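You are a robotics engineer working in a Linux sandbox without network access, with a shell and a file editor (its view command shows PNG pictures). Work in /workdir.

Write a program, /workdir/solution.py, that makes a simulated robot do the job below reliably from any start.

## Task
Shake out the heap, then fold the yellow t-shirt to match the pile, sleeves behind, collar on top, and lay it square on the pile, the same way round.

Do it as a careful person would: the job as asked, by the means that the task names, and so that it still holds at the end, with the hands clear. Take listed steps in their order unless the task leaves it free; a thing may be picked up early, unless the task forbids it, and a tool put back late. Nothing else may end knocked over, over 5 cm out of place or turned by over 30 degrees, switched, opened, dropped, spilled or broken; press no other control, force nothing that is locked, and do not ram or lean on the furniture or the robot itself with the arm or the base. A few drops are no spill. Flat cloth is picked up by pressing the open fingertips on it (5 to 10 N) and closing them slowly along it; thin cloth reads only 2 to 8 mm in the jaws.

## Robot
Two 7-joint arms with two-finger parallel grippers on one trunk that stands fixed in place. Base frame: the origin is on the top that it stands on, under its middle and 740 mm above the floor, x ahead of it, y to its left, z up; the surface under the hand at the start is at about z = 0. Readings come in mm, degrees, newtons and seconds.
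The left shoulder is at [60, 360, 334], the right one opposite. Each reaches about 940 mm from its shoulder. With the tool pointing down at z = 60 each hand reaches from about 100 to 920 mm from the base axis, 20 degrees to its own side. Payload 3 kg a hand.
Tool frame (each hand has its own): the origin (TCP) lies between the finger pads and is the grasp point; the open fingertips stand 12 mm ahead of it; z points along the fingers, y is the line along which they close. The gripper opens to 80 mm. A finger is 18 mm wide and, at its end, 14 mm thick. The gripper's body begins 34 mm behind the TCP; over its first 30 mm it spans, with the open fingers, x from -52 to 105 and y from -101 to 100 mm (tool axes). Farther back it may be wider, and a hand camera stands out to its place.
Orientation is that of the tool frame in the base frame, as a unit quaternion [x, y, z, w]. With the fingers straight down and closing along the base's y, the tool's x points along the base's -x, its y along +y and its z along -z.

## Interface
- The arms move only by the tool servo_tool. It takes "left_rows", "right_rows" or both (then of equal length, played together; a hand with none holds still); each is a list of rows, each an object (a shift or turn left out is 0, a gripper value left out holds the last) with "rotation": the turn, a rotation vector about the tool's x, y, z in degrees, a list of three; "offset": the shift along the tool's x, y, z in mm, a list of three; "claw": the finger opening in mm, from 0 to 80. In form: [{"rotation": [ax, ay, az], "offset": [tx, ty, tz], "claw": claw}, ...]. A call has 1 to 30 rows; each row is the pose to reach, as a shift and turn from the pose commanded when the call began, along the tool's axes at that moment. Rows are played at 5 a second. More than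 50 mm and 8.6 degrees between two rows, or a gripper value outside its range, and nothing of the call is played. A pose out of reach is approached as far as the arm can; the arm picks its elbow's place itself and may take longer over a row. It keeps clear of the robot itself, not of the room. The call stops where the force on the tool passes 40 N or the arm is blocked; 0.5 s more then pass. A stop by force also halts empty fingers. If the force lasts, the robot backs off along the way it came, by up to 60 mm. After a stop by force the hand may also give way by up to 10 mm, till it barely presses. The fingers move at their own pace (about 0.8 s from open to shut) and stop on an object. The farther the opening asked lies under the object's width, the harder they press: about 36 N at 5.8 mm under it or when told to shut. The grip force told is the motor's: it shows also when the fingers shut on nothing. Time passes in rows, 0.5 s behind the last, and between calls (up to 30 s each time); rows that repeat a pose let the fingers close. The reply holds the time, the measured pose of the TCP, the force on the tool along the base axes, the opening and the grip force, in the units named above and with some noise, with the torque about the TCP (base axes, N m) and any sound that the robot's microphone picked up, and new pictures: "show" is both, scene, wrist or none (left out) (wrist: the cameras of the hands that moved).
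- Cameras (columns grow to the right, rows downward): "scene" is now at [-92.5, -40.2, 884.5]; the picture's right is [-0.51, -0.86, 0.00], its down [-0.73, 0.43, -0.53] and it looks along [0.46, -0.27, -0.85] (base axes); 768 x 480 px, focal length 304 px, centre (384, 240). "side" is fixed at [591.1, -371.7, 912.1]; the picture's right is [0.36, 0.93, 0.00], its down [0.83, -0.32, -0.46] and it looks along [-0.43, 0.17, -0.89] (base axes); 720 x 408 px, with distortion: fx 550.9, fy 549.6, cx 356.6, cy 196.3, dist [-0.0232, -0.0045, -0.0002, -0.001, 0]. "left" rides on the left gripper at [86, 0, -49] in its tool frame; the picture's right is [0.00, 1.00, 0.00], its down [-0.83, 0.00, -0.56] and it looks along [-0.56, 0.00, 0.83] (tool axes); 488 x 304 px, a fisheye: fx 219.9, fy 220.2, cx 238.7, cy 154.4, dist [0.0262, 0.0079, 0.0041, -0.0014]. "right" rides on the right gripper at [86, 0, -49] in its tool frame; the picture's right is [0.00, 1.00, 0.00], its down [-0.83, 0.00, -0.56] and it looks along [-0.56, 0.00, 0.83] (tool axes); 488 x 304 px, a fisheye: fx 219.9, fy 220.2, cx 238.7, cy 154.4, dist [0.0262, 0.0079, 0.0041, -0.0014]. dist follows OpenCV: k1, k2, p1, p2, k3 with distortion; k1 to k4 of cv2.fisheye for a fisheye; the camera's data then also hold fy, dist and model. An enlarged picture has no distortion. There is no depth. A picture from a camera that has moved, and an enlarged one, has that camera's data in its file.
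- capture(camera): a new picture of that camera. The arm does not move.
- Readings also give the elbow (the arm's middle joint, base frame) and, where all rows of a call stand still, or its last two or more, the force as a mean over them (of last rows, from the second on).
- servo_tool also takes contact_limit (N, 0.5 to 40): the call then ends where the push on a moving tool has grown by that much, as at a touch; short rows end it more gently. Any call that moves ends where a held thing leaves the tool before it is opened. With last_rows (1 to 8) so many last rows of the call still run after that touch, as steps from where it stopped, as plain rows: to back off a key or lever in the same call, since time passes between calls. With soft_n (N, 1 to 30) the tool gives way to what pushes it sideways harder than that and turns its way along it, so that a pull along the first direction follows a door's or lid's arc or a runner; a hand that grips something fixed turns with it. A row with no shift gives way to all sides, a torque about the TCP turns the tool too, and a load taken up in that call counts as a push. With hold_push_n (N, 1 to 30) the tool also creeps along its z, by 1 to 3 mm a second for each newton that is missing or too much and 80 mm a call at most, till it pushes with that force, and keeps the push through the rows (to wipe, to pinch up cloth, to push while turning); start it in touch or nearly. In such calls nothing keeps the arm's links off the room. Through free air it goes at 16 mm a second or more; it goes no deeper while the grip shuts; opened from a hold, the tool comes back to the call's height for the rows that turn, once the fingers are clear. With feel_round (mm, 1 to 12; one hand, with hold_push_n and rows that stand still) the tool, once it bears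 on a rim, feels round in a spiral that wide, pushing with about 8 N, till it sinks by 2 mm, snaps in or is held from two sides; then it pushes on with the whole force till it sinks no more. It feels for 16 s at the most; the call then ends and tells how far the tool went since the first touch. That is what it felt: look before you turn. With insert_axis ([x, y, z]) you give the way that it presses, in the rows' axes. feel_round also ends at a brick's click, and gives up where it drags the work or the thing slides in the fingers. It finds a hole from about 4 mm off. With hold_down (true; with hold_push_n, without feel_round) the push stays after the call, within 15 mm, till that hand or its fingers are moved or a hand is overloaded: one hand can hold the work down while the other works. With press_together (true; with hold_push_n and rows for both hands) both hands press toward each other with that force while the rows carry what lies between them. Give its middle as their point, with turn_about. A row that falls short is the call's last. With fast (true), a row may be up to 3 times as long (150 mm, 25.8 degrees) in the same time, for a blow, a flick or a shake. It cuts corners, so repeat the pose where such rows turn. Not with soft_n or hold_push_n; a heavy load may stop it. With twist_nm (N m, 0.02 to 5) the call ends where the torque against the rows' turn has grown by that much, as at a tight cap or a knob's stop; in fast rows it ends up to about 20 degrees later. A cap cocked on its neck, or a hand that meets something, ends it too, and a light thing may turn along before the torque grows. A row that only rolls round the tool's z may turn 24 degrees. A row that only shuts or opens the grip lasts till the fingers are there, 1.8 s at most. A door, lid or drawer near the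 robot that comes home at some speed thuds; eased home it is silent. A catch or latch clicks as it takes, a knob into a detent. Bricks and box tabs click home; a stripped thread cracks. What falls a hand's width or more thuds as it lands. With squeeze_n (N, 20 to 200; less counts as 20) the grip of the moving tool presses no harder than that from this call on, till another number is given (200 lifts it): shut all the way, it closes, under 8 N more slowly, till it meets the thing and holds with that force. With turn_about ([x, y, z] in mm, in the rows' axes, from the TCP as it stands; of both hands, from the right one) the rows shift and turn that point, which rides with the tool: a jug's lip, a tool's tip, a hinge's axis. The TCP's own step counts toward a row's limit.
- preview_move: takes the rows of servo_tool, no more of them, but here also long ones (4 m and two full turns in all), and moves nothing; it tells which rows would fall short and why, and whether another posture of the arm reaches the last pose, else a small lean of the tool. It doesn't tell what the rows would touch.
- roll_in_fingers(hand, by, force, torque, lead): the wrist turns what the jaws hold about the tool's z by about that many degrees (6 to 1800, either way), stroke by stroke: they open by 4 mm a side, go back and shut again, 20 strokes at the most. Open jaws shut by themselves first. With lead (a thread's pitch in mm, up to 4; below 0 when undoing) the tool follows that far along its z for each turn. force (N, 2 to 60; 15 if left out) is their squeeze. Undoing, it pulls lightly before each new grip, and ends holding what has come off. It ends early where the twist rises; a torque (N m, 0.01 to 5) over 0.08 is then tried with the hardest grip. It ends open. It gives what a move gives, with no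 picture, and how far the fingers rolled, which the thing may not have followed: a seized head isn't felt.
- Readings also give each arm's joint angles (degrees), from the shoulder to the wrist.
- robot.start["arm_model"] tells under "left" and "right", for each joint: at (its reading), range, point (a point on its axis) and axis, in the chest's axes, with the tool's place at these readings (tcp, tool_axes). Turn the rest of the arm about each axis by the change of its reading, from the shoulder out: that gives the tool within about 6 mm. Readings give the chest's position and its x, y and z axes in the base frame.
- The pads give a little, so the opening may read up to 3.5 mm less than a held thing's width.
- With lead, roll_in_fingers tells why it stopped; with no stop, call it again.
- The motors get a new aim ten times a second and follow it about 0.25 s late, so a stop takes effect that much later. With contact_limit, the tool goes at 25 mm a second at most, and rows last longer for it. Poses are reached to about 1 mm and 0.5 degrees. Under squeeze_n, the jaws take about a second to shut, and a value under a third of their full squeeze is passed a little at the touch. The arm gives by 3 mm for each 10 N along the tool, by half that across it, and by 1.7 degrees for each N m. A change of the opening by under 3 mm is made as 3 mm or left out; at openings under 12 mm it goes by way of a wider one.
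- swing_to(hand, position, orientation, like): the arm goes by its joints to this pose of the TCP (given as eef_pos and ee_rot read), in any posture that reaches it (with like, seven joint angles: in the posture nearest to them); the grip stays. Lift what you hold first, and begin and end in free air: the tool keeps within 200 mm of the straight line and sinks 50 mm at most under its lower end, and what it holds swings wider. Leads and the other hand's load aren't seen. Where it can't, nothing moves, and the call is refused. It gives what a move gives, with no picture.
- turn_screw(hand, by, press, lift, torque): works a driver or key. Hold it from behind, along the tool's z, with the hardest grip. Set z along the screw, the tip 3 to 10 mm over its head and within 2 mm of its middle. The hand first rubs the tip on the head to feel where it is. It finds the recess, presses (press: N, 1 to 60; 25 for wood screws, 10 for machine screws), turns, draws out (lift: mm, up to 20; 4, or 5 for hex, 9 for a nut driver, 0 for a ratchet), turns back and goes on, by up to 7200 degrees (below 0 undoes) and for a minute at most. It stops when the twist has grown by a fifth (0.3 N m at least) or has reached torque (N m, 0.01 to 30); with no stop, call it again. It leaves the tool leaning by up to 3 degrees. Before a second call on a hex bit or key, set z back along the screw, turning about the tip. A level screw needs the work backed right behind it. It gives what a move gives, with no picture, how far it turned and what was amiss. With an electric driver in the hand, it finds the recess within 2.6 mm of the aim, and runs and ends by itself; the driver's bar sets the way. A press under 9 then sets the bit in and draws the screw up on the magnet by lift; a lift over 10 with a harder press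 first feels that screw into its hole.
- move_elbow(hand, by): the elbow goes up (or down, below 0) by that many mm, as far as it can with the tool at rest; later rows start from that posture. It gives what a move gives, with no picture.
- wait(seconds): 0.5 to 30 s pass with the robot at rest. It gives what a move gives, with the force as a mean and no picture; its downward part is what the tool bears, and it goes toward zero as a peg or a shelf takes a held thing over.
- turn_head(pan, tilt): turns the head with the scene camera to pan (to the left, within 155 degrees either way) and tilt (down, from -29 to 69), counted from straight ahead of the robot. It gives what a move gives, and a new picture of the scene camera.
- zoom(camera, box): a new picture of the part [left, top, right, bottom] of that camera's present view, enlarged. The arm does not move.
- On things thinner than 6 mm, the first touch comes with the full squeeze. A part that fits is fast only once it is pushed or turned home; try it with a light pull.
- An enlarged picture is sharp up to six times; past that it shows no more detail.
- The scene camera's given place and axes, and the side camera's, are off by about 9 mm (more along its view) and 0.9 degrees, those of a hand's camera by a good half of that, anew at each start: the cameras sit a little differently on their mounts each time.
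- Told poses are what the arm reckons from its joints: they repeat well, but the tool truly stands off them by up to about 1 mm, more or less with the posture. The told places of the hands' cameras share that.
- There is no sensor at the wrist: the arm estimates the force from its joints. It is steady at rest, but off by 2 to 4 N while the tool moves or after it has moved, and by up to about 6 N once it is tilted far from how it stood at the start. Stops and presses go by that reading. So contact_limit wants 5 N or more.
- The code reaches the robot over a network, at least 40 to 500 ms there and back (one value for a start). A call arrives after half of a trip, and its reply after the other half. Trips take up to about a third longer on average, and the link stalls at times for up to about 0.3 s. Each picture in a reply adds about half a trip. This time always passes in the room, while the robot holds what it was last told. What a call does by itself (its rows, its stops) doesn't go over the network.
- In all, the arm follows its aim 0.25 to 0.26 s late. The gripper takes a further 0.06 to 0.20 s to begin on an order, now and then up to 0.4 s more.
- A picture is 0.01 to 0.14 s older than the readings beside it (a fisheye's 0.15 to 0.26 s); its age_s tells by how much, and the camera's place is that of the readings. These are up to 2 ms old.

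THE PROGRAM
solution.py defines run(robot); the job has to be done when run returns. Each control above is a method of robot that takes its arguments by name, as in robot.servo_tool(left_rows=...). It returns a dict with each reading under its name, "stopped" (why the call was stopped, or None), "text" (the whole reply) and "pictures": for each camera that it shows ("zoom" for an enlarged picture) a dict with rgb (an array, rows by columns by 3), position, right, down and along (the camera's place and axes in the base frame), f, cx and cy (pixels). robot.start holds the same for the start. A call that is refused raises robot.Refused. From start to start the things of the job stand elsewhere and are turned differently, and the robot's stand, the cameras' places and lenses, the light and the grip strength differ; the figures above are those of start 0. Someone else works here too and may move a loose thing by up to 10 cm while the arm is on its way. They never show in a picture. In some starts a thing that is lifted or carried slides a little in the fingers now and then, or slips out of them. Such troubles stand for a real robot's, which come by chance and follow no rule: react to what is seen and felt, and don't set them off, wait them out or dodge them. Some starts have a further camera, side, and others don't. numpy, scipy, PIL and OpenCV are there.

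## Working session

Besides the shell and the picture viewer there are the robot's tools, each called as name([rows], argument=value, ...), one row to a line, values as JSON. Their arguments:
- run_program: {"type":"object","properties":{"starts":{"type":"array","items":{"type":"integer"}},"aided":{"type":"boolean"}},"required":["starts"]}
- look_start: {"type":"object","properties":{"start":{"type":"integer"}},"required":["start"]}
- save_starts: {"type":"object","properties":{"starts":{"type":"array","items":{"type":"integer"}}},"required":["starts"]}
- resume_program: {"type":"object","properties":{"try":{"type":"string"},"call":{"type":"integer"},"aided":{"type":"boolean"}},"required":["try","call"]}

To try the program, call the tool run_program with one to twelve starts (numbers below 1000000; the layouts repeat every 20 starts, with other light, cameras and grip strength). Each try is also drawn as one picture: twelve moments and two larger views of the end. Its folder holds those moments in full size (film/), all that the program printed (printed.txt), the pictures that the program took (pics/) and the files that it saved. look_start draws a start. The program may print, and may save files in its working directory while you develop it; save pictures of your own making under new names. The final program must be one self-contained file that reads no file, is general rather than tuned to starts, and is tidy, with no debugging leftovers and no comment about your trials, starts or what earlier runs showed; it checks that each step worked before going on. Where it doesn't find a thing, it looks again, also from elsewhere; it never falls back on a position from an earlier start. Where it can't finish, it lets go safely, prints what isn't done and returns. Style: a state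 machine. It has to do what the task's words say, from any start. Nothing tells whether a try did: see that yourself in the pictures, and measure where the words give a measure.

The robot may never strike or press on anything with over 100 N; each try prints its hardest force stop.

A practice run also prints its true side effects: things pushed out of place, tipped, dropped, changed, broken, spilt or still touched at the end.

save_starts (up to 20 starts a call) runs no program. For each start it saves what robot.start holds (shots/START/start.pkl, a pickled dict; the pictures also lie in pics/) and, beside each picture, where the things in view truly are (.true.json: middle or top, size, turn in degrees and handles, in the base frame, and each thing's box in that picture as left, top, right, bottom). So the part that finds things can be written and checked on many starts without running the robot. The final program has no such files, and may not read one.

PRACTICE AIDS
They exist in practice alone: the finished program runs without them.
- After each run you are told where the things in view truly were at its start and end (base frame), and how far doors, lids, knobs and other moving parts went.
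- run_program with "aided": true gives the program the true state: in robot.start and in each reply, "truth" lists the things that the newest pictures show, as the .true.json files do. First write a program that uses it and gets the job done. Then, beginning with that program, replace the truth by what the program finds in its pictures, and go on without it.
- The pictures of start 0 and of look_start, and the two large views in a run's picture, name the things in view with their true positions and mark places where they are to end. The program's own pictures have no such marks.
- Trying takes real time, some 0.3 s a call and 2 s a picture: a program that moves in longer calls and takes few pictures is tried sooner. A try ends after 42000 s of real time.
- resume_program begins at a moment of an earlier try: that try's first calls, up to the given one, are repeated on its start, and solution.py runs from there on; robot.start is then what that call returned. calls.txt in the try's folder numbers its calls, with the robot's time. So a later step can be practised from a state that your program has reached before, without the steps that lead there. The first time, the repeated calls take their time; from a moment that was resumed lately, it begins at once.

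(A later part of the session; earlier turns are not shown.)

```bash
cd /workdir; cat dev/e5.py; cat dev/util.py; cat dev/fake.py
```

```text
import time, json
X0, X1, Y0, Y1, RES = 60, 680, -780, 20, 1.5
BASE = {"left": np.array([60., 360]), "right": np.array([60., -360])}
def unit(v):
    v = np.asarray(v, float); return v / (np.linalg.norm(v) + 1e-9)
def topmask(c, z=4):
    im = c.top(X0, X1, Y0, Y1, RES, z)
    m = yellow(im).astype(np.uint8)
    m[:int((X1 - 598) / RES)] = 0
    m[:, int((Y1 + 738) / RES):] = 0
    m = cv2.morphologyEx(m, cv2.MORPH_OPEN, np.ones((3, 3)))
    m = cv2.morphologyEx(m, cv2.MORPH_CLOSE, np.ones((5, 5)))
    cs, _ = cv2.findContours(m, cv2.RETR_EXTERNAL, cv2.CHAIN_APPROX_NONE)
    c = max(cs, key=cv2.contourArea)
    m = cv2.drawContours(np.zeros_like(m), [c], 0, 1, -1)
    return im, m, c[:, 0]
def xy(c):
    c = np.asarray(c, float); return np.stack([X1 - c[..., 1] * RES, Y1 - c[..., 0] * RES], -1)
def corners(m, c):
    R = int(40 / RES)
    yy, xx = np.mgrid[-R:R + 1, -R:R + 1]
    k = (np.hypot(xx, yy) <= R).astype(np.float32); k /= k.sum()
    mf = m.astype(np.float32)
    at = lambda kk: cv2.filter2D(mf, -1, kk, borderType=cv2.BORDER_CONSTANT)[c[:, 1], c[:, 0]]
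    f, gx, gy = at(k), at(k * xx.astype(np.float32)), at(k * yy.astype(np.float32))
    P = xy(c); out = []
    for i in np.argsort(f):
        if f[i] > 0.45: break
        if all(np.linalg.norm(P[i] - o[0]) > 45 for o in out):
            out.append((P[i], unit([-gy[i], -gx[i]]), float(f[i])))
    return out

def pose(h, p, yaw, level=False):
    p = np.asarray(p, float)
    v = p[:2] - BASE[h]; r = np.linalg.norm(v); e = v / r
    top = 18 + max(0, p[2] - 25) * 0.3
    for th in np.arange(0, min(top, 40), 1.0) * (1 if r < 500 else -1):
        s, c = math.sin(math.radians(th)), math.cos(math.radians(th))
        if 262 < math.hypot(r + 207 * s - 88 * c, p[2] + 207 * c + 88 * s - 334) < 695: break
    lean = th * np.array([-e[1], e[0], 0])
    if level:
        ax = down(yaw).apply([0, 1, 0]); lean = ax * np.clip(lean @ ax, -14, 14)
    return p, down(yaw, lean)

def run(robot):
    b = Bot(robot)
    K = {h: Kin(robot.start["arm_model"][h], np.array(robot.start["chest position"])) for h in HANDS}
    t = time.time()
    log = open("log.txt", "w")
    var = int(robot.start["pictures"]["scene"]["f"] * 10) % 4
    def truth():
        return [x for x in b.s.get("truth", []) if x["name"].startswith("yellow")]
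    def say(*a): print(*a, file=log, flush=True)
    ri = lambda v: [int(round(x)) for x in v]
    def rep(tag):
        s = b.s; tr = truth()
        say(tag, "r%.0f" % (time.time() - t), "s", s["time_s"], [(ri(s[h + "_eef_pos"]), s[h + "_grip_width"], ri(s[h + "_ft_force"])) for h in HANDS], s["stopped"],
            tr and ([ri(q) for q in tr[0]["own_corners"]], tr[0]["lies_open"]))
    def look(tag):
        p, r = np.array([490, -370, 560.]), down(0, [0, 34, 0])
        b.move({"left": ([430, 120, 350], down(-20)), "right": (p, r, 80)}, step=100, turn=20, fast=True, hold=1)
        if abs(b.s["right_joint angles"][2]) > 12 or np.linalg.norm(b.pos("right") - p) > 5:
            b.call("swing_to", hand="right", position=p.tolist(), orientation=r.as_quat().tolist(), like=K["right"].ik(p, r).tolist())
        b.call("wait", seconds=0.5)
        o = b.call("zoom", camera="right", box=[130, 30, 350, 230])
        c = Cam(o["pictures"]["zoom"])
        im, m, ct = topmask(c)
        cv2.imwrite(f"top_{tag}.png", im[:, :, ::-1])
        tr = truth()[0]
        json.dump(tr, open(f"top_{tag}.json", "w"))
        rep(f"look {tag}")
        f = im.astype(float); red = ((f[..., 1] < 0.45 * f[..., 0]) & (m > 0)).sum() * RES**2
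        return m, ct, np.array(tr["own_corners"] + [tr["neck"]])[:, :2], red
    def fits(goal):
        kw = {h + "_rows": b.rows(h, [pose(h, np.r_[p, z], y, True) + (None,) for z in (130, 16)]) for h, (p, y) in goal.items()}
        o = robot.preview_move(**kw)
        if "short" in o["text"]: say("   no:", o["text"][:110])
        return "short" not in o["text"]
    def plan(pl, pr):
        if np.linalg.norm(pl - BASE["left"]) > 805 or np.linalg.norm(pr - BASE["right"]) < 200: return None
        d = pl - pr; phi = (np.degrees(np.arctan2(d[1], d[0])) - 90 + 180) % 360 - 180
        if abs(phi) > 110: return None
        for k in (1, 0.5):
            g = {"left": (pl, -90 + k * phi), "right": (pr, 90 + k * phi)}
            if fits(g): return g
    def pinch(goal, opening=26):
        b.move({h: pose(h, np.r_[p, 130], y, True) + (opening,) for h, (p, y) in goal.items()}, step=100, turn=20, fast=True)
        b.move({h: [pose(h, np.r_[p, z], y, True) for z in (90, 52, 32, 20)] for h, (p, y) in goal.items()}, step=48); rep("low")
        cl = [0] if var < 2 else [13, 0]
        b.play({h: [(b.pos(h), b.rot(h), c) for c in [opening] * 3 + cl] for h in goal}, hold_push_n=6); rep("pinch")
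        if b.s["stopped"]:
            b.move({h: (None, None, 0) for h in goal}); rep("reshut")
        return all(b.s[h + "_grip_width"] > 0.8 for h in goal)
    def held(hs): return all(b.s[h + "_grip_width"] > 0.8 for h in hs)
    def release(hs):
        b.play({h: [(b.pos(h), b.rot(h), 45)] + [(b.pos(h) + [0, 0, z], b.rot(h), 45) for z in (15, 55, 100)] for h in hs}); rep("released")
    def pair(x, y, z, D, phi=0, yaws=(-90, 90), dz=0):
        e = np.array([-math.sin(math.radians(phi)), math.cos(math.radians(phi)), 0])
        c = np.array([x, y, z], float)
        return {"left": pose("left", c + e * D / 2 + [0, 0, dz], yaws[0]), "right": pose("right", c - e * D / 2, yaws[1])}
    def seq(ps): return {h: [p[h] for p in ps] for h in HANDS}
    def raise_pair(goal, D, y, Z):
        pl, pr = goal["left"][0], goal["right"][0]
        d = pl - pr; phi = (np.degrees(np.arctan2(d[1], d[0])) - 90 + 180) % 360 - 180
        c = (pl + pr) / 2; y0 = np.array([goal["left"][1], goal["right"][1]]); y1 = np.array([-90, 90])
        ps = []
        for a, z in ((0, 40), (0.1, 110), (0.35, 0.5 * Z), (0.7, 0.8 * Z), (1, Z)):
            q = c + (np.array([450, y]) - c) * a
            ps.append(pair(q[0], q[1], z, D, phi * (1 - a), y0 + (y1 - y0) * a))
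        b.move(seq(ps), step=48); rep("raised")
    def shake(hs):
        offs = [(70, 50), (70, 50), (-40, -30), (-40, -30)] * 2 + [(0, 0)] * 3
        b.play({h: [(b.pos(h) + [dx, 0, dz], b.rot(h), None) for dx, dz in offs] for h in hs}, fast=True); rep("shaken")
    def lay(y, D, z0, x0, x1):
        ps = [pair(x0, y, z0, D)] * 3
        n = 13
        for i in range(1, n + 1):
            ps.append(pair(x0 + (x1 + 20 - x0) * i / n, y, z0 + (28 - z0) * i / n, D))
        ps.append(pair(x1, y, 24, D))
        b.move(seq(ps), step=48); rep("laid")
        release(HANDS)
    def cycle(goal, stretch=True, y=-345, z0=390, x0=610, x1=215, slack=0):
        if not pinch(goal):
            release(goal); return False
        D = np.linalg.norm(goal["left"][0] - goal["right"][0]) - slack
        raise_pair(goal, D, y, 440 if stretch else z0 + 30)
        if stretch and held(HANDS):
            b.move(seq([pair(450, y, 440, 520)]), step=10, contact_limit=5); rep("stretched")
            D = b.pos("left")[1] - b.pos("right")[1] - 12
            b.move(seq([pair(450, y, 440, D)])); rep("eased %.0f" % D)
        if held(HANDS) and (stretch or var % 2): shake(HANDS)
        lay(y, D, z0, x0, x1)
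        return True
    def far_frame(kp):
        i = int(kp[1, 0] > kp[0, 0]); H, T, N = kp[i], kp[3 - i], kp[4]
        A = np.array([[150, 2], [235, 322], [0, 412.]]); B = np.array([H, T, N])
        a, c = A - A.mean(0), B - B.mean(0)
        th = math.atan2((a[:, 0] * c[:, 1] - a[:, 1] * c[:, 0]).sum(), (a * c).sum())
        R = np.array([[math.cos(th), -math.sin(th)], [math.sin(th), math.cos(th)]])
        err = np.abs(a @ R.T - c).max()
        say("frame", math.degrees(th), err)
        return (lambda q: (np.array(q, float) - A.mean(0)) @ R.T + B.mean(0)), err
    last = None; mode = "open"
    for k in range(9):
        m, ct, kp, red = look(k)
        cs = corners(m, ct)
        lab = {}
        for j in range(4):
            d = [np.linalg.norm(c[0] - kp[j]) for c in cs]
            if min(d) < 35: lab[j] = cs[int(np.argmin(d))]
        grip = lambda c: c[0] + 27 * c[1]
        say("corners", [(ri(c[0]), round(c[2], 2)) for c in cs], "named", list(lab), "red", red, "area", m.sum() * RES**2)
        if mode in ("side", "folded"):
            F, err = far_frame(kp)
            if err < 25 and mode == "folded":
                pl, pr = F([200, 315]), F([130, 22])
                g = plan(pl, pr)
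                if g is None or not pinch(g): return
                e = unit(F([0, 0]) - F([1, 0]))
                ps = []
                for a in np.radians(np.linspace(0, 180, 11)[1:]):
                    ps.append({h: pose(h, np.r_[g[h][0] + e * R * (1 - math.cos(a)), 17 + 0.75 * R * math.sin(a) + 7 * a / math.pi], g[h][1]) for h, R in (("left", 200 - 95 - 6), ("right", 130 - 95 - 6))})
                b.move(seq(ps), step=48); rep("folded")
                release(HANDS); look(k + 1)
                return
            if err < 25 and mode == "side":
                off = 95 if red > 300 else 128
                g = plan(F([off, 398 if off == 95 else 385]), F([off, 20]))
                if g:
                    say("LINE", off)
                    cycle(g, False, -335, off + 250, 240 + off + 250, 235, 2)
                    mode = "folded" if off == 95 else "side"
                    continue
            mode = "open"
        if k == 0 and var % 2:
            cen = xy(ct).mean(0)
            c = max([c for c in cs if np.linalg.norm(c[0] - BASE["right"]) > 270], key=lambda c: np.linalg.norm(c[0] - cen))
            say("SINGLE")
            pinch({"right": (grip(c), 0)})
            b.move({"right": [pose("right", b.pos("right") + [0, 0, 40], 0), pose("right", [380, -200, 330], 0), pose("right", [360, -110, 560], 0)]}, step=48)
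            shake(["right"])
            b.move({"right": [pose("right", [440, -600, 30], 0)]}, step=45); rep("dragged")
            release(["right"])
            continue
        g = None
        for hh, tt in ((0, 3), (1, 2)):
            if g is None and hh in lab and tt in lab and 240 < np.linalg.norm(kp[hh] - kp[tt]):
                g = plan(grip(lab[tt]), grip(lab[hh]))
        if g:
            say("SIDE"); cycle(g, False, -370, 440, 610, 215); mode = "side"; continue
        def either(a, c):
            a, c = grip(a), grip(c)
            if a[1] < c[1]: a, c = c, a
            return plan(a, c) or plan(c, a)
        if 2 in lab and 3 in lab and last != "TT":
            g = either(lab[2], lab[3])
        if g:
            say("TT"); last = "TT"
        else:
            ends = [np.array([215, -345 + s * 230]) for s in (-1, 1)]
            def score(a, c):
                old = last is not None and a[0][0] < 270 and c[0][0] < 270
                return np.linalg.norm(a[0] - c[0]) - 500 * (a[2] + c[2]) - 300 * old
            for a, c in sorted([(a, c) for i, a in enumerate(cs) for c in cs[:i] if np.linalg.norm(a[0] - c[0]) > 170], key=lambda p: -score(*p))[:8]:
                g = either(a, c)
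                if g: break
            say("ANY"); last = "ANY"
        if g is None:
            say("no pair"); return
        cycle(g)
import json, sys, numpy as np, cv2
sys.path.insert(0,'/workdir/dev')
from base import Cam
def load(path):
    path=path[:-4] if path.endswith('.png') else path
    d=json.load(open(path+'.json')); d['rgb']=cv2.imread(path+'.png')[:,:,::-1].copy()
    return d
def cam(path): return Cam(load(path))
def grid(im,x1,y1,res,step=100):
    im=im.copy()
    for x in range(-1000,1500,step):
        r=int(round((x1-x)/res))
        if 0<=r<im.shape[0]:
            im[r,::4]=(255,255,255); cv2.putText(im,str(x),(0,r),0,0.35,(255,255,0))
    for y in range(-1500,1500,step):
        c=int(round((y1-y)/res))
        if 0<=c<im.shape[1]:
            im[::4,c]=(255,255,255); cv2.putText(im,str(y),(c,10),0,0.35,(255,255,0))
    return im
def save(p,im): cv2.imwrite(p,im[:,:,::-1] if im.ndim==3 else im)
"""A kinematic stand-in for the robot, to catch crashes and row limit errors before a slow run."""
import pickle, json, sys, os, numpy as np, cv2, glob
from scipy.spatial.transform import Rotation as Rot
sys.path.insert(0,'/workdir/dev')
from util import load
from base import Kin
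class Refused(Exception): pass
class Fake:
    Refused=Refused
    def __init__(s, pics, truths=None, start=0):
        s.start=pickle.load(open(f'/workdir/shots/{start}/start.pkl','rb')); s.s=dict(s.start); s.pics=list(pics); s.truths=list(truths or []); s.n=0
        s.K={h:Kin(s.start['arm_model'][h],np.array(s.start['chest position'])) for h in ('left','right')}
        s.q={h:s.K[h].at for h in s.K}
        if s.truths: s.s['truth']=[s.truths[0]]
    def out(s,**k):
        o=dict(s.s); o.update(stopped=None,text='',pictures={}); o.update(k); return o
    def servo_tool(s,left_rows=None,right_rows=None,fast=False,**k):
        for h,rows in (('left',left_rows),('right',right_rows)):
            if not rows: continue
            assert len(rows)<=30
            p0=np.array(s.s[h+'_eef_pos']); r0=Rot.from_quat(s.s[h+'_ee_rot']); pp,rp=p0,r0
            for row in rows:
                p=p0+r0.apply(row.get('offset',[0,0,0])); r=r0*Rot.from_rotvec(row.get('rotation',[0,0,0]),degrees=True)
                f=3 if fast else 1
                assert np.linalg.norm(p-pp)<=50*f and np.degrees((r*rp.inv()).magnitude())<=8.6*f,(np.linalg.norm(p-pp),np.degrees((r*rp.inv()).magnitude()))
                pp,rp=p,r
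                q=s.K[h].ik(p,r,s.q[h])
                if q is None: print('   IK?',h,p.round())
                else:
                    s.q[h]=q; e=s.K[h].fk(q)[2][3]
                    if e[0]<-110: print('   ELBOW',h,p.round(),e.round())
                if 'claw' in row: s.s[h+'_grip_width']=max(row['claw'],3.0)
            s.s[h+'_eef_pos']=p.tolist(); s.s[h+'_ee_rot']=r.as_quat().tolist()
        s.s['time_s']+=0.7+0.2*len(left_rows or right_rows)
        return s.out()
    def preview_move(s,**k): return {'text':'every row is in reach'}
    def wait(s,seconds): return s.out()
    def swing_to(s,hand,position,orientation,like=None):
        s.s[hand+'_eef_pos']=position; s.s[hand+'_ee_rot']=orientation; return s.out()
    def zoom(s,camera,box):
        i=min(s.n,len(s.pics)-1); s.n+=1
        if s.truths: s.s['truth']=[s.truths[i]]
        return {'pictures':{'zoom':load(s.pics[i])},'text':'','stopped':None}
```

run_program(starts=[0,1,2,3,4,5,6,7,8,9,14,15], aided=true)

```text
start 0: the program ran to its end; ended at 298 s after 115 calls; force stops 0; side effects: none; picture: runs/006_start0/film.png
truly, at the start (base frame, mm): yellow t-shirt middle [351.0, -322.0, 32.0], its own corners (two of the hem, then the upper outer ends) [[355.0, -401.0, 1.0], [347.0, -329.0, 1.0], [449.0, -273.0, 1.0], [274.0, -377.0, 1.0]], the middle of its top edge [373.0, -238.0, 5.0], 21% lying open; folded teal t-shirt middle [420.0, 117.0, 39.0], turned 103.0 degrees; folded red t-shirt middle [409.0, 105.0, 18.0], turned 100.0 degrees; clothes board middle [416.0, 112.0, 4.0], turned 102.0 degrees
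truly, at the end (base frame, mm): yellow t-shirt middle [419.0, -186.0, 14.0], its own corners (two of the hem, then the upper outer ends) [[376.0, -155.0, 1.0], [520.0, -262.0, 2.0], [540.0, -164.0, 8.0], [217.0, -148.0, 11.0]], the middle of its top edge [406.0, -145.0, 2.0], 36% lying open; folded red t-shirt middle [409.0, 105.0, 18.0], turned 100.0 degrees; folded teal t-shirt middle [420.0, 117.0, 39.0], turned 103.0 degrees; clothes board middle [416.0, 112.0, 4.0], turned 102.0 degrees
stopped: stopped in row 6 (left hand): the force on the tool changed by as much as was asked; the commanded pose now lies on the row's line, as far along as the tool got
stopped: stopped in row 5 (right hand): the force on the tool changed by as much as was asked; the commanded pose now lies on the row's line, as far along as the tool got
stopped: stopped in row 4 (left hand): the force on the tool changed by as much as was asked; the commanded pose now lies on the row's line, as far along as the tool got
stopped: stopped in row 16 (right hand): the force on the tool changed by as much as was asked; the commanded pose now lies on the row's line, as far along as the tool got
stopped: stopped in row 8 (left hand): the arm was blocked (forearm on something outside); the commanded pose is now the measured one

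start 1: the program ran to its end; ended at 148 s after 165 calls; force stops 1, the hardest at 48 N; side effects: pressed on wallx- with the arm or base; picture: runs/006_start1/film.png
truly, at the start (base frame, mm): yellow t-shirt middle [373.0, -325.0, 35.0], its own corners (two of the hem, then the upper outer ends) [[417.0, -332.0, 1.0], [367.0, -352.0, 2.0], [257.0, -334.0, 1.0], [413.0, -267.0, 1.0]], the middle of its top edge [343.0, -324.0, 56.0], 18% lying open; folded teal t-shirt middle [393.0, 162.0, 39.0], turned 91.0 degrees; folded red t-shirt middle [383.0, 158.0, 18.0], turned 88.0 degrees; clothes board middle [388.0, 158.0, 4.0], turned 90.0 degrees
truly, at the end (base frame, mm): yellow t-shirt middle [374.0, -325.0, 32.0], its own corners (two of the hem, then the upper outer ends) [[417.0, -333.0, 1.0], [367.0, -352.0, 2.0], [257.0, -334.0, 1.0], [414.0, -267.0, 1.0]], the middle of its top edge [341.0, -323.0, 50.0], 19% lying open; folded teal t-shirt middle [393.0, 162.0, 39.0], turned 91.0 degrees; folded red t-shirt middle [383.0, 158.0, 18.0], turned 88.0 degrees; clothes board middle [388.0, 158.0, 4.0], turned 90.0 degrees
stopped: stopped in row 6 (right hand): the arm was blocked (arm near the robot's body); the commanded pose is now the measured one
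stopped: stopped in row 5 (right hand): the arm was blocked; the commanded pose is now the measured one
stopped: stopped in row 8 (left hand): the force on the tool passed its limit at 48 N (the readings are from after the stop); the commanded pose is now the measured one
stopped: stopped in row 1 (left hand): the arm was blocked; the commanded pose is now the measured one
stopped: stopped in row 16 (right hand): the arm was blocked (arm near the robot's body); the commanded pose is now the measured one
stopped: stopped in row 7 (left hand): the arm was blocked (forearm on something outside); the commanded pose is now the measured one
stopped: stopped in row 6 (right hand): the arm was blocked (arm near the robot's body); the commanded pose is now the measured one
stopped: stopped in row 7 (left hand): the arm was blocked (forearm on something outside); the commanded pose is now the measured one
stopped: stopped in row 6 (right hand): the arm was blocked (arm near the robot's body); the commanded pose is now the measured one

start 2: the program ran to its end; ended at 269 s after 112 calls; force stops 0; side effects: none; picture: runs/006_start2/film.png
truly, at the start (base frame, mm): yellow t-shirt middle [351.0, -322.0, 32.0], its own corners (two of the hem, then the upper outer ends) [[355.0, -401.0, 1.0], [347.0, -329.0, 1.0], [449.0, -273.0, 1.0], [274.0, -377.0, 1.0]], the middle of its top edge [373.0, -238.0, 5.0], 21% lying open; folded teal t-shirt middle [369.0, 38.0, 39.0], turned 76.0 degrees; folded red t-shirt middle [359.0, 38.0, 18.0], turned 73.0 degrees; clothes board middle [363.0, 35.0, 4.0], turned 75.0 degrees
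truly, at the end (base frame, mm): yellow t-shirt middle [341.0, -316.0, 8.0], its own corners (two of the hem, then the upper outer ends) [[254.0, -544.0, 9.0], [450.0, -521.0, 15.0], [377.0, -205.0, 13.0], [348.0, -201.0, 9.0]], the middle of its top edge [346.0, -121.0, 2.0], 59% lying open; folded teal t-shirt middle [369.0, 38.0, 39.0], turned 76.0 degrees; folded red t-shirt middle [359.0, 38.0, 18.0], turned 73.0 degrees; clothes board middle [363.0, 35.0, 4.0], turned 75.0 degrees
stopped: stopped in row 13 (left hand): the force on the tool changed by as much as was asked; the commanded pose now lies on the row's line, as far along as the tool got
stopped: stopped in row 7 (left hand): the arm was blocked (forearm on something outside); the commanded pose is now the measured one
stopped: stopped in row 5 (right hand): the force on the tool changed by as much as was asked; the commanded pose now lies on the row's line, as far along as the tool got
stopped: stopped in row 6 (left hand): the arm was blocked (forearm on something outside); the commanded pose is now the measured one
stopped: stopped in row 7 (left hand): the arm was blocked (forearm on something outside); the commanded pose is now the measured one
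stopped: stopped in row 7 (left hand): the arm was blocked (forearm on something outside); the commanded pose is now the measured one
stopped: stopped in row 6 (left hand): the arm was blocked (forearm on something outside); the commanded pose is now the measured one
stopped: stopped in row 6 (left hand): the arm was blocked (forearm on something outside); the commanded pose is now the measured one

start 3: the program ran to its end; ended at 297 s after 131 calls; force stops 0; side effects: none; picture: runs/006_start3/film.png
truly, at the start (base frame, mm): yellow t-shirt middle [369.0, -328.0, 32.0], its own corners (two of the hem, then the upper outer ends) [[365.0, -249.0, 1.0], [373.0, -321.0, 1.0], [271.0, -377.0, 1.0], [446.0, -273.0, 1.0]], the middle of its top edge [347.0, -412.0, 5.0], 20% lying open; folded teal t-shirt middle [422.0, 75.0, 39.0], turned 68.0 degrees; folded red t-shirt middle [413.0, 71.0, 18.0], turned 65.0 degrees; clothes board middle [415.0, 73.0, 4.0], turned 66.0 degrees
truly, at the end (base frame, mm): yellow t-shirt middle [266.0, -387.0, 9.0], its own corners (two of the hem, then the upper outer ends) [[225.0, -99.0, 8.0], [265.0, -395.0, 22.0], [395.0, -569.0, 6.0], [394.0, -347.0, 8.0]], the middle of its top edge [245.0, -556.0, 15.0], 42% lying open; folded red t-shirt middle [413.0, 71.0, 18.0], turned 65.0 degrees; folded teal t-shirt middle [422.0, 75.0, 39.0], turned 68.0 degrees; clothes board middle [415.0, 73.0, 4.0], turned 66.0 degrees
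stopped: stopped in row 13 (right hand): the force on the tool changed by as much as was asked; the commanded pose now lies on the row's line, as far along as the tool got
stopped: stopped in row 6 (left hand): the force on the tool changed by as much as was asked; the commanded pose now lies on the row's line, as far along as the tool got
stopped: stopped in row 6 (right hand): the force on the tool changed by as much as was asked; the commanded pose now lies on the row's line, as far along as the tool got
stopped: stopped in row 7 (left hand): the force on the tool changed by as much as was asked; the commanded pose now lies on the row's line, as far along as the tool got
stopped: stopped in row 5 (left hand): the force on the tool changed by as much as was asked; the commanded pose now lies on the row's line, as far along as the tool got
stopped: stopped in row 4 (right hand): the arm was blocked (forearm on something outside); the commanded pose is now the measured one
stopped: stopped in row 5 (right hand): the force on the tool changed by as much as was asked; the commanded pose now lies on the row's line, as far along as the tool got

start 4: the program ran to its end; ended at 294 s after 111 calls; force stops 0; side effects: pressed on wallx- with the arm or base; picture: runs/006_start4/film.png
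truly, at the start (base frame, mm): yellow t-shirt middle [373.0, -325.0, 35.0], its own corners (two of the hem, then the upper outer ends) [[417.0, -332.0, 1.0], [367.0, -352.0, 2.0], [257.0, -334.0, 1.0], [413.0, -267.0, 1.0]], the middle of its top edge [343.0, -324.0, 56.0], 18% lying open; folded teal t-shirt middle [409.0, 111.0, 39.0], turned 99.0 degrees; folded red t-shirt middle [397.0, 100.0, 18.0], turned 96.0 degrees; clothes board middle [404.0, 106.0, 4.0], turned 97.0 degrees
truly, at the end (base frame, mm): yellow t-shirt middle [383.0, -299.0, 8.0], its own corners (two of the hem, then the upper outer ends) [[306.0, -528.0, 6.0], [476.0, -494.0, 2.0], [578.0, -197.0, 1.0], [358.0, -191.0, 30.0]], the middle of its top edge [350.0, -119.0, 2.0], 73% lying open; folded teal t-shirt middle [409.0, 111.0, 39.0], turned 99.0 degrees; folded red t-shirt middle [397.0, 100.0, 18.0], turned 96.0 degrees; clothes board middle [404.0, 106.0, 4.0], turned 97.0 degrees
stopped: stopped in row 12 (right hand): the force on the tool changed by as much as was asked; the commanded pose now lies on the row's line, as far along as the tool got
stopped: stopped in row 7 (left hand): the arm was blocked (forearm on something outside); the commanded pose is now the measured one
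stopped: stopped in row 6 (right hand): the force on the tool changed by as much as was asked; the commanded pose now lies on the row's line, as far along as the tool got
stopped: stopped in row 6 (left hand): the arm was blocked (forearm on something outside); the commanded pose is now the measured one
stopped: stopped in row 4 (right hand): the force on the tool changed by as much as was asked; the commanded pose now lies on the row's line, as far along as the tool got
stopped: stopped in row 6 (left hand): the arm was blocked (forearm on something outside); the commanded pose is now the measured one
stopped: stopped in row 7 (left hand): the arm was blocked (forearm on something outside); the commanded pose is now the measured one
stopped: stopped in row 7 (left hand): the arm was blocked (forearm on something outside); the commanded pose is now the measured one
stopped: stopped in row 6 (left hand): the arm was blocked (forearm on something outside); the commanded pose is now the measured one

start 5: the program ran to its end; ended at 90 s after 42 calls; force stops 0; side effects: none; picture: runs/006_start5/film.png
truly, at the start (base frame, mm): yellow t-shirt middle [351.0, -322.0, 32.0], its own corners (two of the hem, then the upper outer ends) [[355.0, -401.0, 1.0], [347.0, -329.0, 1.0], [449.0, -273.0, 1.0], [274.0, -377.0, 1.0]], the middle of its top edge [373.0, -238.0, 5.0], 21% lying open; folded teal t-shirt middle [373.0, 139.0, 39.0], turned 112.0 degrees; folded red t-shirt middle [365.0, 131.0, 18.0], turned 109.0 degrees; clothes board middle [370.0, 133.0, 4.0], turned 111.0 degrees
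truly, at the end (base frame, mm): yellow t-shirt middle [396.0, -582.0, 21.0], its own corners (two of the hem, then the upper outer ends) [[310.0, -684.0, 12.0], [518.0, -618.0, 19.0], [233.0, -607.0, 4.0], [398.0, -455.0, 1.0]], the middle of its top edge [450.0, -614.0, 65.0], 27% lying open; folded teal t-shirt middle [373.0, 139.0, 39.0], turned 112.0 degrees; folded red t-shirt middle [365.0, 131.0, 18.0], turned 109.0 degrees; clothes board middle [370.0, 133.0, 4.0], turned 111.0 degrees
stopped: stopped in row 5 (left hand): the held thing left the tool; the commanded pose is now the measured one

start 6: the program ran to its end; ended at 193 s after 90 calls; force stops 0; side effects: none; picture: runs/006_start6/film.png
truly, at the start (base frame, mm): yellow t-shirt middle [347.0, -325.0, 35.0], its own corners (two of the hem, then the upper outer ends) [[303.0, -318.0, 1.0], [353.0, -298.0, 2.0], [463.0, -316.0, 1.0], [307.0, -383.0, 1.0]], the middle of its top edge [377.0, -326.0, 56.0], 18% lying open; folded teal t-shirt middle [417.0, 143.0, 39.0], turned 109.0 degrees; folded red t-shirt middle [409.0, 133.0, 18.0], turned 107.0 degrees; clothes board middle [414.0, 137.0, 4.0], turned 108.0 degrees
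truly, at the end (base frame, mm): yellow t-shirt middle [390.0, -351.0, 7.0], its own corners (two of the hem, then the upper outer ends) [[223.0, -519.0, 6.0], [470.0, -551.0, 2.0], [637.0, -303.0, -2.0], [232.0, -215.0, 3.0]], the middle of its top edge [407.0, -187.0, 2.0], 78% lying open; folded red t-shirt middle [409.0, 133.0, 18.0], turned 107.0 degrees; folded teal t-shirt middle [417.0, 143.0, 39.0], turned 109.0 degrees; clothes board middle [414.0, 137.0, 4.0], turned 108.0 degrees
stopped: stopped in row 6 (right hand): the held thing left the tool; the commanded pose is now the measured one
stopped: stopped in row 5 (left hand): the force on the tool changed by as much as was asked; the commanded pose now lies on the row's line, as far along as the tool got

start 7: the program ran to its end; ended at 275 s after 121 calls; force stops 0; side effects: pressed on wallx- with the arm or base; picture: runs/006_start7/film.png
truly, at the start (base frame, mm): yellow t-shirt middle [347.0, -325.0, 35.0], its own corners (two of the hem, then the upper outer ends) [[303.0, -318.0, 1.0], [353.0, -298.0, 2.0], [463.0, -316.0, 1.0], [307.0, -383.0, 1.0]], the middle of its top edge [377.0, -326.0, 56.0], 18% lying open; folded teal t-shirt middle [383.0, 138.0, 39.0], turned 114.0 degrees; folded red t-shirt middle [376.0, 131.0, 18.0], turned 111.0 degrees; clothes board middle [381.0, 132.0, 4.0], turned 112.0 degrees
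truly, at the end (base frame, mm): yellow t-shirt middle [290.0, -347.0, 6.0], its own corners (two of the hem, then the upper outer ends) [[456.0, -154.0, 3.0], [503.0, -444.0, 5.0], [226.0, -611.0, 7.0], [210.0, -142.0, 9.0]], the middle of its top edge [274.0, -377.0, 6.0], 72% lying open; folded red t-shirt middle [376.0, 131.0, 18.0], turned 111.0 degrees; folded teal t-shirt middle [383.0, 138.0, 39.0], turned 114.0 degrees; clothes board middle [381.0, 132.0, 4.0], turned 112.0 degrees
stopped: stopped in row 6 (left hand): the force on the tool changed by as much as was asked; the commanded pose now lies on the row's line, as far along as the tool got
stopped: stopped in row 7 (left hand): the arm was blocked (forearm on something outside); the commanded pose is now the measured one
stopped: stopped in row 5 (right hand): the force on the tool changed by as much as was asked; the commanded pose now lies on the row's line, as far along as the tool got
stopped: stopped in row 6 (left hand): the arm was blocked; the commanded pose is now the measured one
stopped: stopped in row 7 (left hand): the arm was blocked (forearm on something outside); the commanded pose is now the measured one
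stopped: stopped in row 5 (left hand): the force on the tool changed by as much as was asked; the commanded pose now lies on the row's line, as far along as the tool got
stopped: stopped in row 4 (left hand): the arm was blocked (arm near the other arm); the commanded pose is now the measured one
stopped: stopped in row 7 (left hand): the arm was blocked (forearm on something outside); the commanded pose is now the measured one
stopped: stopped in row 6 (left hand): the force on the tool changed by as much as was asked; the commanded pose now lies on the row's line, as far along as the tool got

start 8: the program ran to its end; ended at 274 s after 117 calls; force stops 0; side effects: none; picture: runs/006_start8/film.png
truly, at the start (base frame, mm): yellow t-shirt middle [369.0, -328.0, 32.0], its own corners (two of the hem, then the upper outer ends) [[365.0, -249.0, 1.0], [373.0, -321.0, 1.0], [271.0, -377.0, 1.0], [446.0, -273.0, 1.0]], the middle of its top edge [347.0, -412.0, 5.0], 20% lying open; folded teal t-shirt middle [444.0, 94.0, 39.0], turned 87.0 degrees; folded red t-shirt middle [434.0, 94.0, 18.0], turned 84.0 degrees; clothes board middle [438.0, 89.0, 4.0], turned 86.0 degrees
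truly, at the end (base frame, mm): yellow t-shirt middle [390.0, -361.0, 7.0], its own corners (two of the hem, then the upper outer ends) [[444.0, -542.0, 2.0], [251.0, -512.0, 11.0], [226.0, -239.0, 21.0], [607.0, -359.0, 4.0]], the middle of its top edge [429.0, -182.0, 2.0], 78% lying open; folded red t-shirt middle [434.0, 94.0, 18.0], turned 84.0 degrees; folded teal t-shirt middle [444.0, 94.0, 39.0], turned 87.0 degrees; clothes board middle [438.0, 89.0, 4.0], turned 86.0 degrees
stopped: stopped in row 7 (right hand): the force on the tool changed by as much as was asked; the commanded pose now lies on the row's line, as far along as the tool got
stopped: stopped in row 4 (left hand): the force on the tool changed by as much as was asked; the commanded pose now lies on the row's line, as far along as the tool got
stopped: stopped in row 1 (left hand): the arm was blocked (arm near the other arm); the commanded pose is now the measured one
stopped: stopped in row 11 (left hand): the force on the tool changed by as much as was asked; the commanded pose now lies on the row's line, as far along as the tool got
stopped: stopped in row 7 (left hand): the arm was blocked (forearm on something outside); the commanded pose is now the measured one
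stopped: stopped in row 6 (left hand): the force on the tool changed by as much as was asked; the commanded pose now lies on the row's line, as far along as the tool got
stopped: stopped in row 6 (left hand): the force on the tool changed by as much as was asked; the commanded pose now lies on the row's line, as far along as the tool got

start 9: the program ran to its end; ended at 145 s after 81 calls; force stops 0; side effects: none; picture: runs/006_start9/film.png
truly, at the start (base frame, mm): yellow t-shirt middle [347.0, -325.0, 35.0], its own corners (two of the hem, then the upper outer ends) [[303.0, -318.0, 1.0], [353.0, -298.0, 2.0], [463.0, -316.0, 1.0], [307.0, -383.0, 1.0]], the middle of its top edge [377.0, -326.0, 56.0], 18% lying open; folded teal t-shirt middle [370.0, 58.0, 39.0], turned 60.0 degrees; folded red t-shirt middle [361.0, 55.0, 18.0], turned 57.0 degrees; clothes board middle [363.0, 57.0, 4.0], turned 59.0 degrees
truly, at the end (base frame, mm): yellow t-shirt middle [303.0, -353.0, 7.0], its own corners (two of the hem, then the upper outer ends) [[215.0, -98.0, 2.0], [390.0, -317.0, 17.0], [234.0, -581.0, 10.0], [452.0, -234.0, 1.0]], the middle of its top edge [400.0, -472.0, 2.0], 59% lying open; folded teal t-shirt middle [370.0, 58.0, 39.0], turned 60.0 degrees; folded red t-shirt middle [361.0, 55.0, 18.0], turned 57.0 degrees; clothes board middle [363.0, 57.0, 4.0], turned 59.0 degrees

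start 14: the program ran to its end; ended at 266 s after 124 calls; force stops 0; side effects: none; picture: runs/006_start14/film.png
truly, at the start (base frame, mm): yellow t-shirt middle [373.0, -325.0, 35.0], its own corners (two of the hem, then the upper outer ends) [[417.0, -332.0, 1.0], [367.0, -352.0, 2.0], [257.0, -334.0, 1.0], [413.0, -267.0, 1.0]], the middle of its top edge [343.0, -324.0, 56.0], 18% lying open; folded teal t-shirt middle [432.0, 44.0, 39.0], turned 103.0 degrees; folded red t-shirt middle [421.0, 32.0, 18.0], turned 100.0 degrees; clothes board middle [427.0, 39.0, 4.0], turned 102.0 degrees
truly, at the end (base frame, mm): yellow t-shirt middle [441.0, -502.0, 13.0], its own corners (two of the hem, then the upper outer ends) [[437.0, -542.0, 9.0], [227.0, -517.0, 10.0], [523.0, -511.0, 36.0], [520.0, -589.0, 2.0]], the middle of its top edge [603.0, -454.0, 27.0], 44% lying open; folded teal t-shirt middle [432.0, 44.0, 39.0], turned 103.0 degrees; folded red t-shirt middle [421.0, 32.0, 18.0], turned 100.0 degrees; clothes board middle [427.0, 39.0, 4.0], turned 102.0 degrees
stopped: stopped in row 7 (right hand): the force on the tool changed by as much as was asked; the commanded pose now lies on the row's line, as far along as the tool got
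stopped: stopped in row 3 (left hand): the force on the tool changed by as much as was asked; the commanded pose now lies on the row's line, as far along as the tool got
stopped: stopped in row 1 (left hand): the arm was blocked (arm near the other arm); the commanded pose is now the measured one
stopped: stopped in row 4 (left hand): the arm was blocked (arm near the other arm); the commanded pose is now the measured one
stopped: stopped in row 11 (left hand): the force on the tool changed by as much as was asked; the commanded pose now lies on the row's line, as far along as the tool got
stopped: stopped in row 4 (left hand): the arm was blocked (arm near the other arm); the commanded pose is now the measured one
stopped: stopped in row 7 (left hand): the arm was blocked (forearm on something outside); the commanded pose is now the measured one
stopped: stopped in row 5 (right hand): the force on the tool changed by as much as was asked; the commanded pose now lies on the row's line, as far along as the tool got
stopped: stopped in row 5 (left hand): the force on the tool changed by as much as was asked; the commanded pose now lies on the row's line, as far along as the tool got
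stopped: stopped in row 3 (left hand): the held thing left the tool; the commanded pose is now the measured one

start 15: the program ran to its end; ended at 226 s after 118 calls; force stops 0; side effects: pressed on wallx- with the arm or base; picture: runs/006_start15/film.png
truly, at the start (base frame, mm): yellow t-shirt middle [351.0, -322.0, 32.0], its own corners (two of the hem, then the upper outer ends) [[355.0, -401.0, 1.0], [347.0, -329.0, 1.0], [449.0, -273.0, 1.0], [274.0, -377.0, 1.0]], the middle of its top edge [373.0, -238.0, 5.0], 21% lying open; folded teal t-shirt middle [436.0, 98.0, 39.0], turned 96.0 degrees; folded red t-shirt middle [425.0, 89.0, 18.0], turned 94.0 degrees; clothes board middle [432.0, 93.0, 4.0], turned 95.0 degrees
truly, at the end (base frame, mm): yellow t-shirt middle [316.0, -343.0, 7.0], its own corners (two of the hem, then the upper outer ends) [[488.0, -201.0, 2.0], [498.0, -508.0, 2.0], [234.0, -576.0, 9.0], [245.0, -100.0, 16.0]], the middle of its top edge [309.0, -336.0, 6.0], 72% lying open; folded red t-shirt middle [425.0, 89.0, 18.0], turned 94.0 degrees; folded teal t-shirt middle [436.0, 98.0, 39.0], turned 96.0 degrees; clothes board middle [432.0, 93.0, 4.0], turned 95.0 degrees
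stopped: stopped in row 6 (left hand): the force on the tool changed by as much as was asked; the commanded pose now lies on the row's line, as far along as the tool got
stopped: stopped in row 6 (right hand): the force on the tool changed by as much as was asked; the commanded pose now lies on the row's line, as far along as the tool got
stopped: stopped in row 8 (right hand): the force on the tool changed by as much as was asked; the commanded pose now lies on the row's line, as far along as the tool got
stopped: stopped in row 6 (left hand): the arm was blocked (forearm on something outside); the commanded pose is now the measured one
stopped: stopped in row 7 (left hand): the arm was blocked (forearm on something outside); the commanded pose is now the measured one
stopped: stopped in row 7 (left hand): the arm was blocked (forearm on something outside); the commanded pose is now the measured one
stopped: stopped in row 7 (left hand): the arm was blocked (forearm on something outside); the commanded pose is now the measured one
stopped: stopped in row 6 (left hand): the force on the tool changed by as much as was asked; the commanded pose now lies on the row's line, as far along as the tool got
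```

```bash
cd /workdir; for s in 0 2 4 6 7 8; do echo "== $s"; grep -E "^(look|corners|SIDE|TT|ANY|LINE|SINGLE|frame|no pair|eased|   no)" runs/006_start$s/log.txt | cut -c1-150 | sed -E 's/\[\(\[.*\]\)\] None//' ; done | cut -c1-130 | grep -v "^corners" | head -150
```

```text
== 0
look 0 r15 s 4.9  ([[355, -401, 1], [347, -329, 1], [449, -273, 1], [27
SINGLE
look 1 r823 s 34.4  ([[409, -164, 2], [294, -356, 1], [452, -606, 5], [
ANY
eased 502 r1257 s 55.1  ([[448, -95, 404], [414, -319, 277], [457, -608
look 2 r1485 s 71.2  ([[237, -83, 4], [317, -294, 2], [175, -534, 5], [
   no: right hand would fall short: row 1, 2 (row 1: the arm would meet the robot's body; short by 115.0 mm and 12.0 
   no: right hand would fall short: row 1, 2 (row 1: the arm would meet the robot's body; short by 111.0 mm and 16.0 
ANY
eased 480 r1840 s 91.5  ([[462, -102, 421], [446, -261, 196], [438, -541
look 3 r2065 s 106.4  ([[215, -119, 16], [430, -258, 2], [389, -542, 8]
ANY
eased 507 r2397 s 125.3  ([[450, -87, 438], [442, -307, 265], [453, -607,
look 4 r2658 s 140.1  ([[205, -83, 14], [364, -295, 2], [211, -575, 4
ANY
eased 468 r2939 s 155.1  ([[450, -95, 433], [466, -355, 319], [433, -55
look 5 r3238 s 171.4  ([[207, -96, 19], [314, -343, 19], [348, -538, 1],
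TT
eased 482 r3692 s 195.7  ([[462, -173, 158], [438, -456, 145], [453, -5
look 6 r3974 s 212.7  ([[484, -159, 13], [471, -458, 2], [216, -528, 1
SIDE
look 7 r4651 s 249.3  ([[217, -511, 12], [457, -564, 2], [642, -324, 
frame -16.70019219926721 64.51526753309867
   no: right hand would fall short: row 1, 2 (row 1: the arm would meet the robot's body; short by 80.0 mm and 15.0 d
   no: right hand would fall short: row 1, 2 (row 1: the arm would meet the robot's body; short by 79.0 mm and 15.0 d
ANY
look 8 r4901 s 272.5  ([[209, -512, 12], [454, -569, 2], [642, -324, 
   no: right hand would fall short: row 1, 2 (row 1: the arm would meet the robot's body; short by 82.0 mm and 15.0 d
   no: right hand would fall short: row 1, 2 (row 1: the arm would meet the robot's body; short by 81.0 mm and 15.0 d
   no: left hand would fall short: row 2 (row 2: the arm would meet the robot's body; short by 85.0 mm and 0.0 degree
ANY
== 2
look 0 r11 s 3.9  ([[355, -401, 1], [347, -329, 1], [449, -273, 1], [2
   no: right hand would fall short: row 1, 2 (row 1: the arm would meet the robot's body; short by 4.0 mm and 0.0 deg
   no: right hand would fall short: row 1, 2 (row 1: the arm would meet the robot's body; short by 28.0 mm and 4.0 de
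   no: right hand would fall short: row 1, 2 (row 1: the arm would meet the robot's body; short by 4.0 mm and 0.0 deg
   no: right hand would fall short: row 1, 2 (row 1: the arm would meet the robot's body; short by 28.0 mm and 4.0 de
ANY
eased 384 r822 s 23.1  ([[465, -556, 188], [458, -255, 142], [450, -149,
look 1 r1117 s 40.3  ([[444, -565, 2], [495, -249, 5], [210, -151, 10],
SIDE
look 2 r1596 s 70.3  ([[492, -556, 2], [227, -505, 11], [211, -210, 8]
frame -3.87540289484929 56.907975092842065
SIDE
look 3 r2201 s 109.2  ([[479, -563, 2], [204, -519, 2], [199, -215, 5],
frame -0.4584750423276371 83.02156357903601
   no: right hand would fall short: row 1 (row 1: the arm would meet the other arm; short by 15.0 mm and 3.0 degrees;
   no: right hand would fall short: row 1, 2 (row 1: the arm would meet the other arm; short by 25.0 mm and 5.0 degre
TT
eased 423 r2451 s 122.8  ([[448, -481, 128], [438, -179, 133], [444, -
look 4 r2719 s 139.6  ([[499, -489, 2], [501, -171, 10], [210, -99, 19]
SIDE
look 5 r3160 s 169.3  ([[481, -591, 2], [227, -515, 6], [219, -213, 2
frame -16.366461200547946 63.614224869775896
SIDE
look 6 r3591 s 202.6  ([[472, -591, 2], [211, -523, 2], [207, -197, 8], 
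frame -15.22013780896997 8.358827674046196
LINE 128
look 7 r3961 s 229.6  ([[249, -541, 8], [487, -533, 2], [577, -222, 6], 
frame -1.1338046472540027 4.8743407330265285
LINE 95
look 8 r4133 s 247.2  ([[248, -541, 9], [490, -533, 2], [571, -213, 6], 
frame -0.5926527847911838 5.787299867839479
look 9 r4540 s 269.1  ([[254, -544, 9], [450, -521, 15], [377, -205, 13]
== 4
look 0 r9 s 3.0  ([[417, -332, 1], [367, -352, 2], [257, -334, 1], [413,
SINGLE
look 1 r871 s 30.6  ([[462, -358, 10], [391, -344, 2], [311, -315, 1], 
TT
eased 475 r1402 s 52.3  ([[457, -469, 114], [450, -184, 130], [452, -9
look 2 r1612 s 69.3  ([[511, -482, 13], [509, -190, 4], [223, -94, 8], 
SIDE
look 3 r2095 s 104.2  ([[485, -582, 2], [237, -516, 5], [242, -212, 10],
frame -17.09282945115602 60.48910011881249
   no: right hand would fall short: row 1, 2 (row 1: the arm would meet the other arm; short by 31.0 mm and 6.0 degre
   no: right hand would fall short: row 1, 2 (row 1: the arm would meet the other arm; short by 28.0 mm and 5.0 degre
ANY
eased 491 r2570 s 122.9  ([[448, -611, 402], [429, -386, 273], [452, -94,
look 4 r2791 s 139.0  ([[217, -587, 3], [323, -385, 2], [211, -90, 17],
TT
eased 473 r3143 s 156.4  ([[445, -508, 149], [441, -232, 115], [444, -
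look 5 r3381 s 173.4  ([[516, -525, 6], [509, -229, 2], [212, -125, 23],
SIDE
look 6 r3876 s 208.7  ([[461, -641, 2], [213, -521, 8], [212, -199, 1
frame -18.24657456715527 55.97477583616535
SIDE
look 7 r4360 s 244.2  ([[405, -593, 2], [225, -542, 2], [203, -207, 1],
frame -24.864870062234694 16.178547226171446
LINE 128
look 8 r4873 s 279.2  ([[296, -523, 4], [479, -492, 2], [584, -206, 3],
frame -0.8171318639287283 24.284245855327327
LINE 95
== 6
look 0 r14 s 4.3  ([[303, -318, 1], [353, -298, 2], [463, -316, 1], [
SINGLE
look 1 r725 s 29.8  ([[392, -153, 7], [378, -352, 2], [466, -610, 8], [
TT
eased 461 r1073 s 46.4  ([[389, -174, 159], [446, -213, 2], [431, -290
look 2 r1255 s 58.1  ([[412, -110, 10], [513, -113, 2], [458, -198, 1
ANY
eased 410 r1545 s 71.5  ([[461, -295, 203], [453, -562, 258], [428, -5
look 3 r1841 s 88.8  ([[430, -293, 4], [365, -573, 11], [344, -565, 1]
SIDE
look 4 r2126 s 106.2  ([[439, -282, 2], [364, -573, 12], [344, -564, 1]
frame 96.17181389657121 167.9035095871007
SIDE
look 5 r2405 s 123.6  ([[441, -280, 2], [367, -568, 11], [347, -559, 
frame 97.2005787710105 168.93318809741348
SIDE
look 6 r2600 s 139.8  ([[441, -276, 2], [367, -568, 11], [347, -559, 
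frame 98.62442276481508 166.537636436901
SIDE
look 7 r2793 s 154.0  ([[442, -274, 2], [367, -568, 11], [347, -559, 1
frame 99.43785882402199 165.3668515312513
SIDE
look 8 r3086 s 172.3  ([[441, -270, 2], [371, -564, 11], [350, -556, 
frame 100.38512972685713 164.46918510218822
SIDE
== 7
look 0 r11 s 3.0  ([[303, -318, 1], [353, -298, 2], [463, -316, 1], [30
SINGLE
look 1 r704 s 28.8  ([[412, -200, 2], [378, -370, 2], [472, -596, 12],
TT
eased 453 r1085 s 46.1  ([[455, -225, 141], [455, -509, 156], [451, -589,
look 2 r1328 s 60.0  ([[495, -226, 6], [471, -506, 2], [231, -586, 9],
SIDE
look 3 r1781 s 94.2  ([[241, -525, 14], [445, -569, 21], [561, -367, 1], 
frame -22.47937124521769 53.5420664380885
   no: right hand would fall short: row 1, 2 (row 1: the arm would meet the robot's body; short by 53.0 mm and 10.0 d
   no: right hand would fall short: row 1, 2 (row 1: the arm would meet the robot's body; short by 52.0 mm and 10.0 d
ANY
eased 450 r2202 s 111.8  ([[441, -227, 156], [439, -521, 164], [449, -54
look 4 r2571 s 128.1  ([[475, -210, 2], [445, -523, 6], [214, -509, 3],
SIDE
look 5 r3084 s 158.0  ([[226, -514, 5], [460, -539, 2], [634, -304, -
frame -8.139662804511614 69.61633965221347
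   no: left hand would fall short: row 1, 2 (row 1: the arm would meet the other arm; short by 19.0 mm and 3.0 degree
   no: left hand would fall short: row 1, 2 (row 1: the arm would meet the other arm; short by 16.0 mm and 2.0 degree
   no: left hand would fall short: row 1 (row 1: the arm would meet the other arm; short by 130.0 mm and 26.0 degrees
   no: left hand would fall short: row 1 (row 1: the arm would meet the other arm; short by 85.0 mm and 9.0 degrees; 
   no: left hand would fall short: row 1 (row 1: the arm would meet the other arm; short by 129.0 mm and 15.0 degrees
   no: left hand would fall short: row 1 (row 1: the arm would meet the other arm; short by 116.0 mm and 8.0 degrees;
ANY
look 6 r3238 s 175.2  ([[226, -519, 6], [451, -542, 2], [633, -304, -7],
   no: right hand would fall short: row 1, 2 (row 1: the arm would meet the robot's body; short by 73.0 mm and 14.0 d
   no: right hand would fall short: row 1, 2 (row 1: the arm would meet the robot's body; short by 72.0 mm and 13.0 d
   no: left hand would fall short: row 2 (row 2: the arm would meet the robot's body; short by 97.0 mm and 0.0 degree
   no: left hand would fall short: row 2 (row 2: the arm would meet the robot's body; short by 97.0 mm and 0.0 degree
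ANY
```

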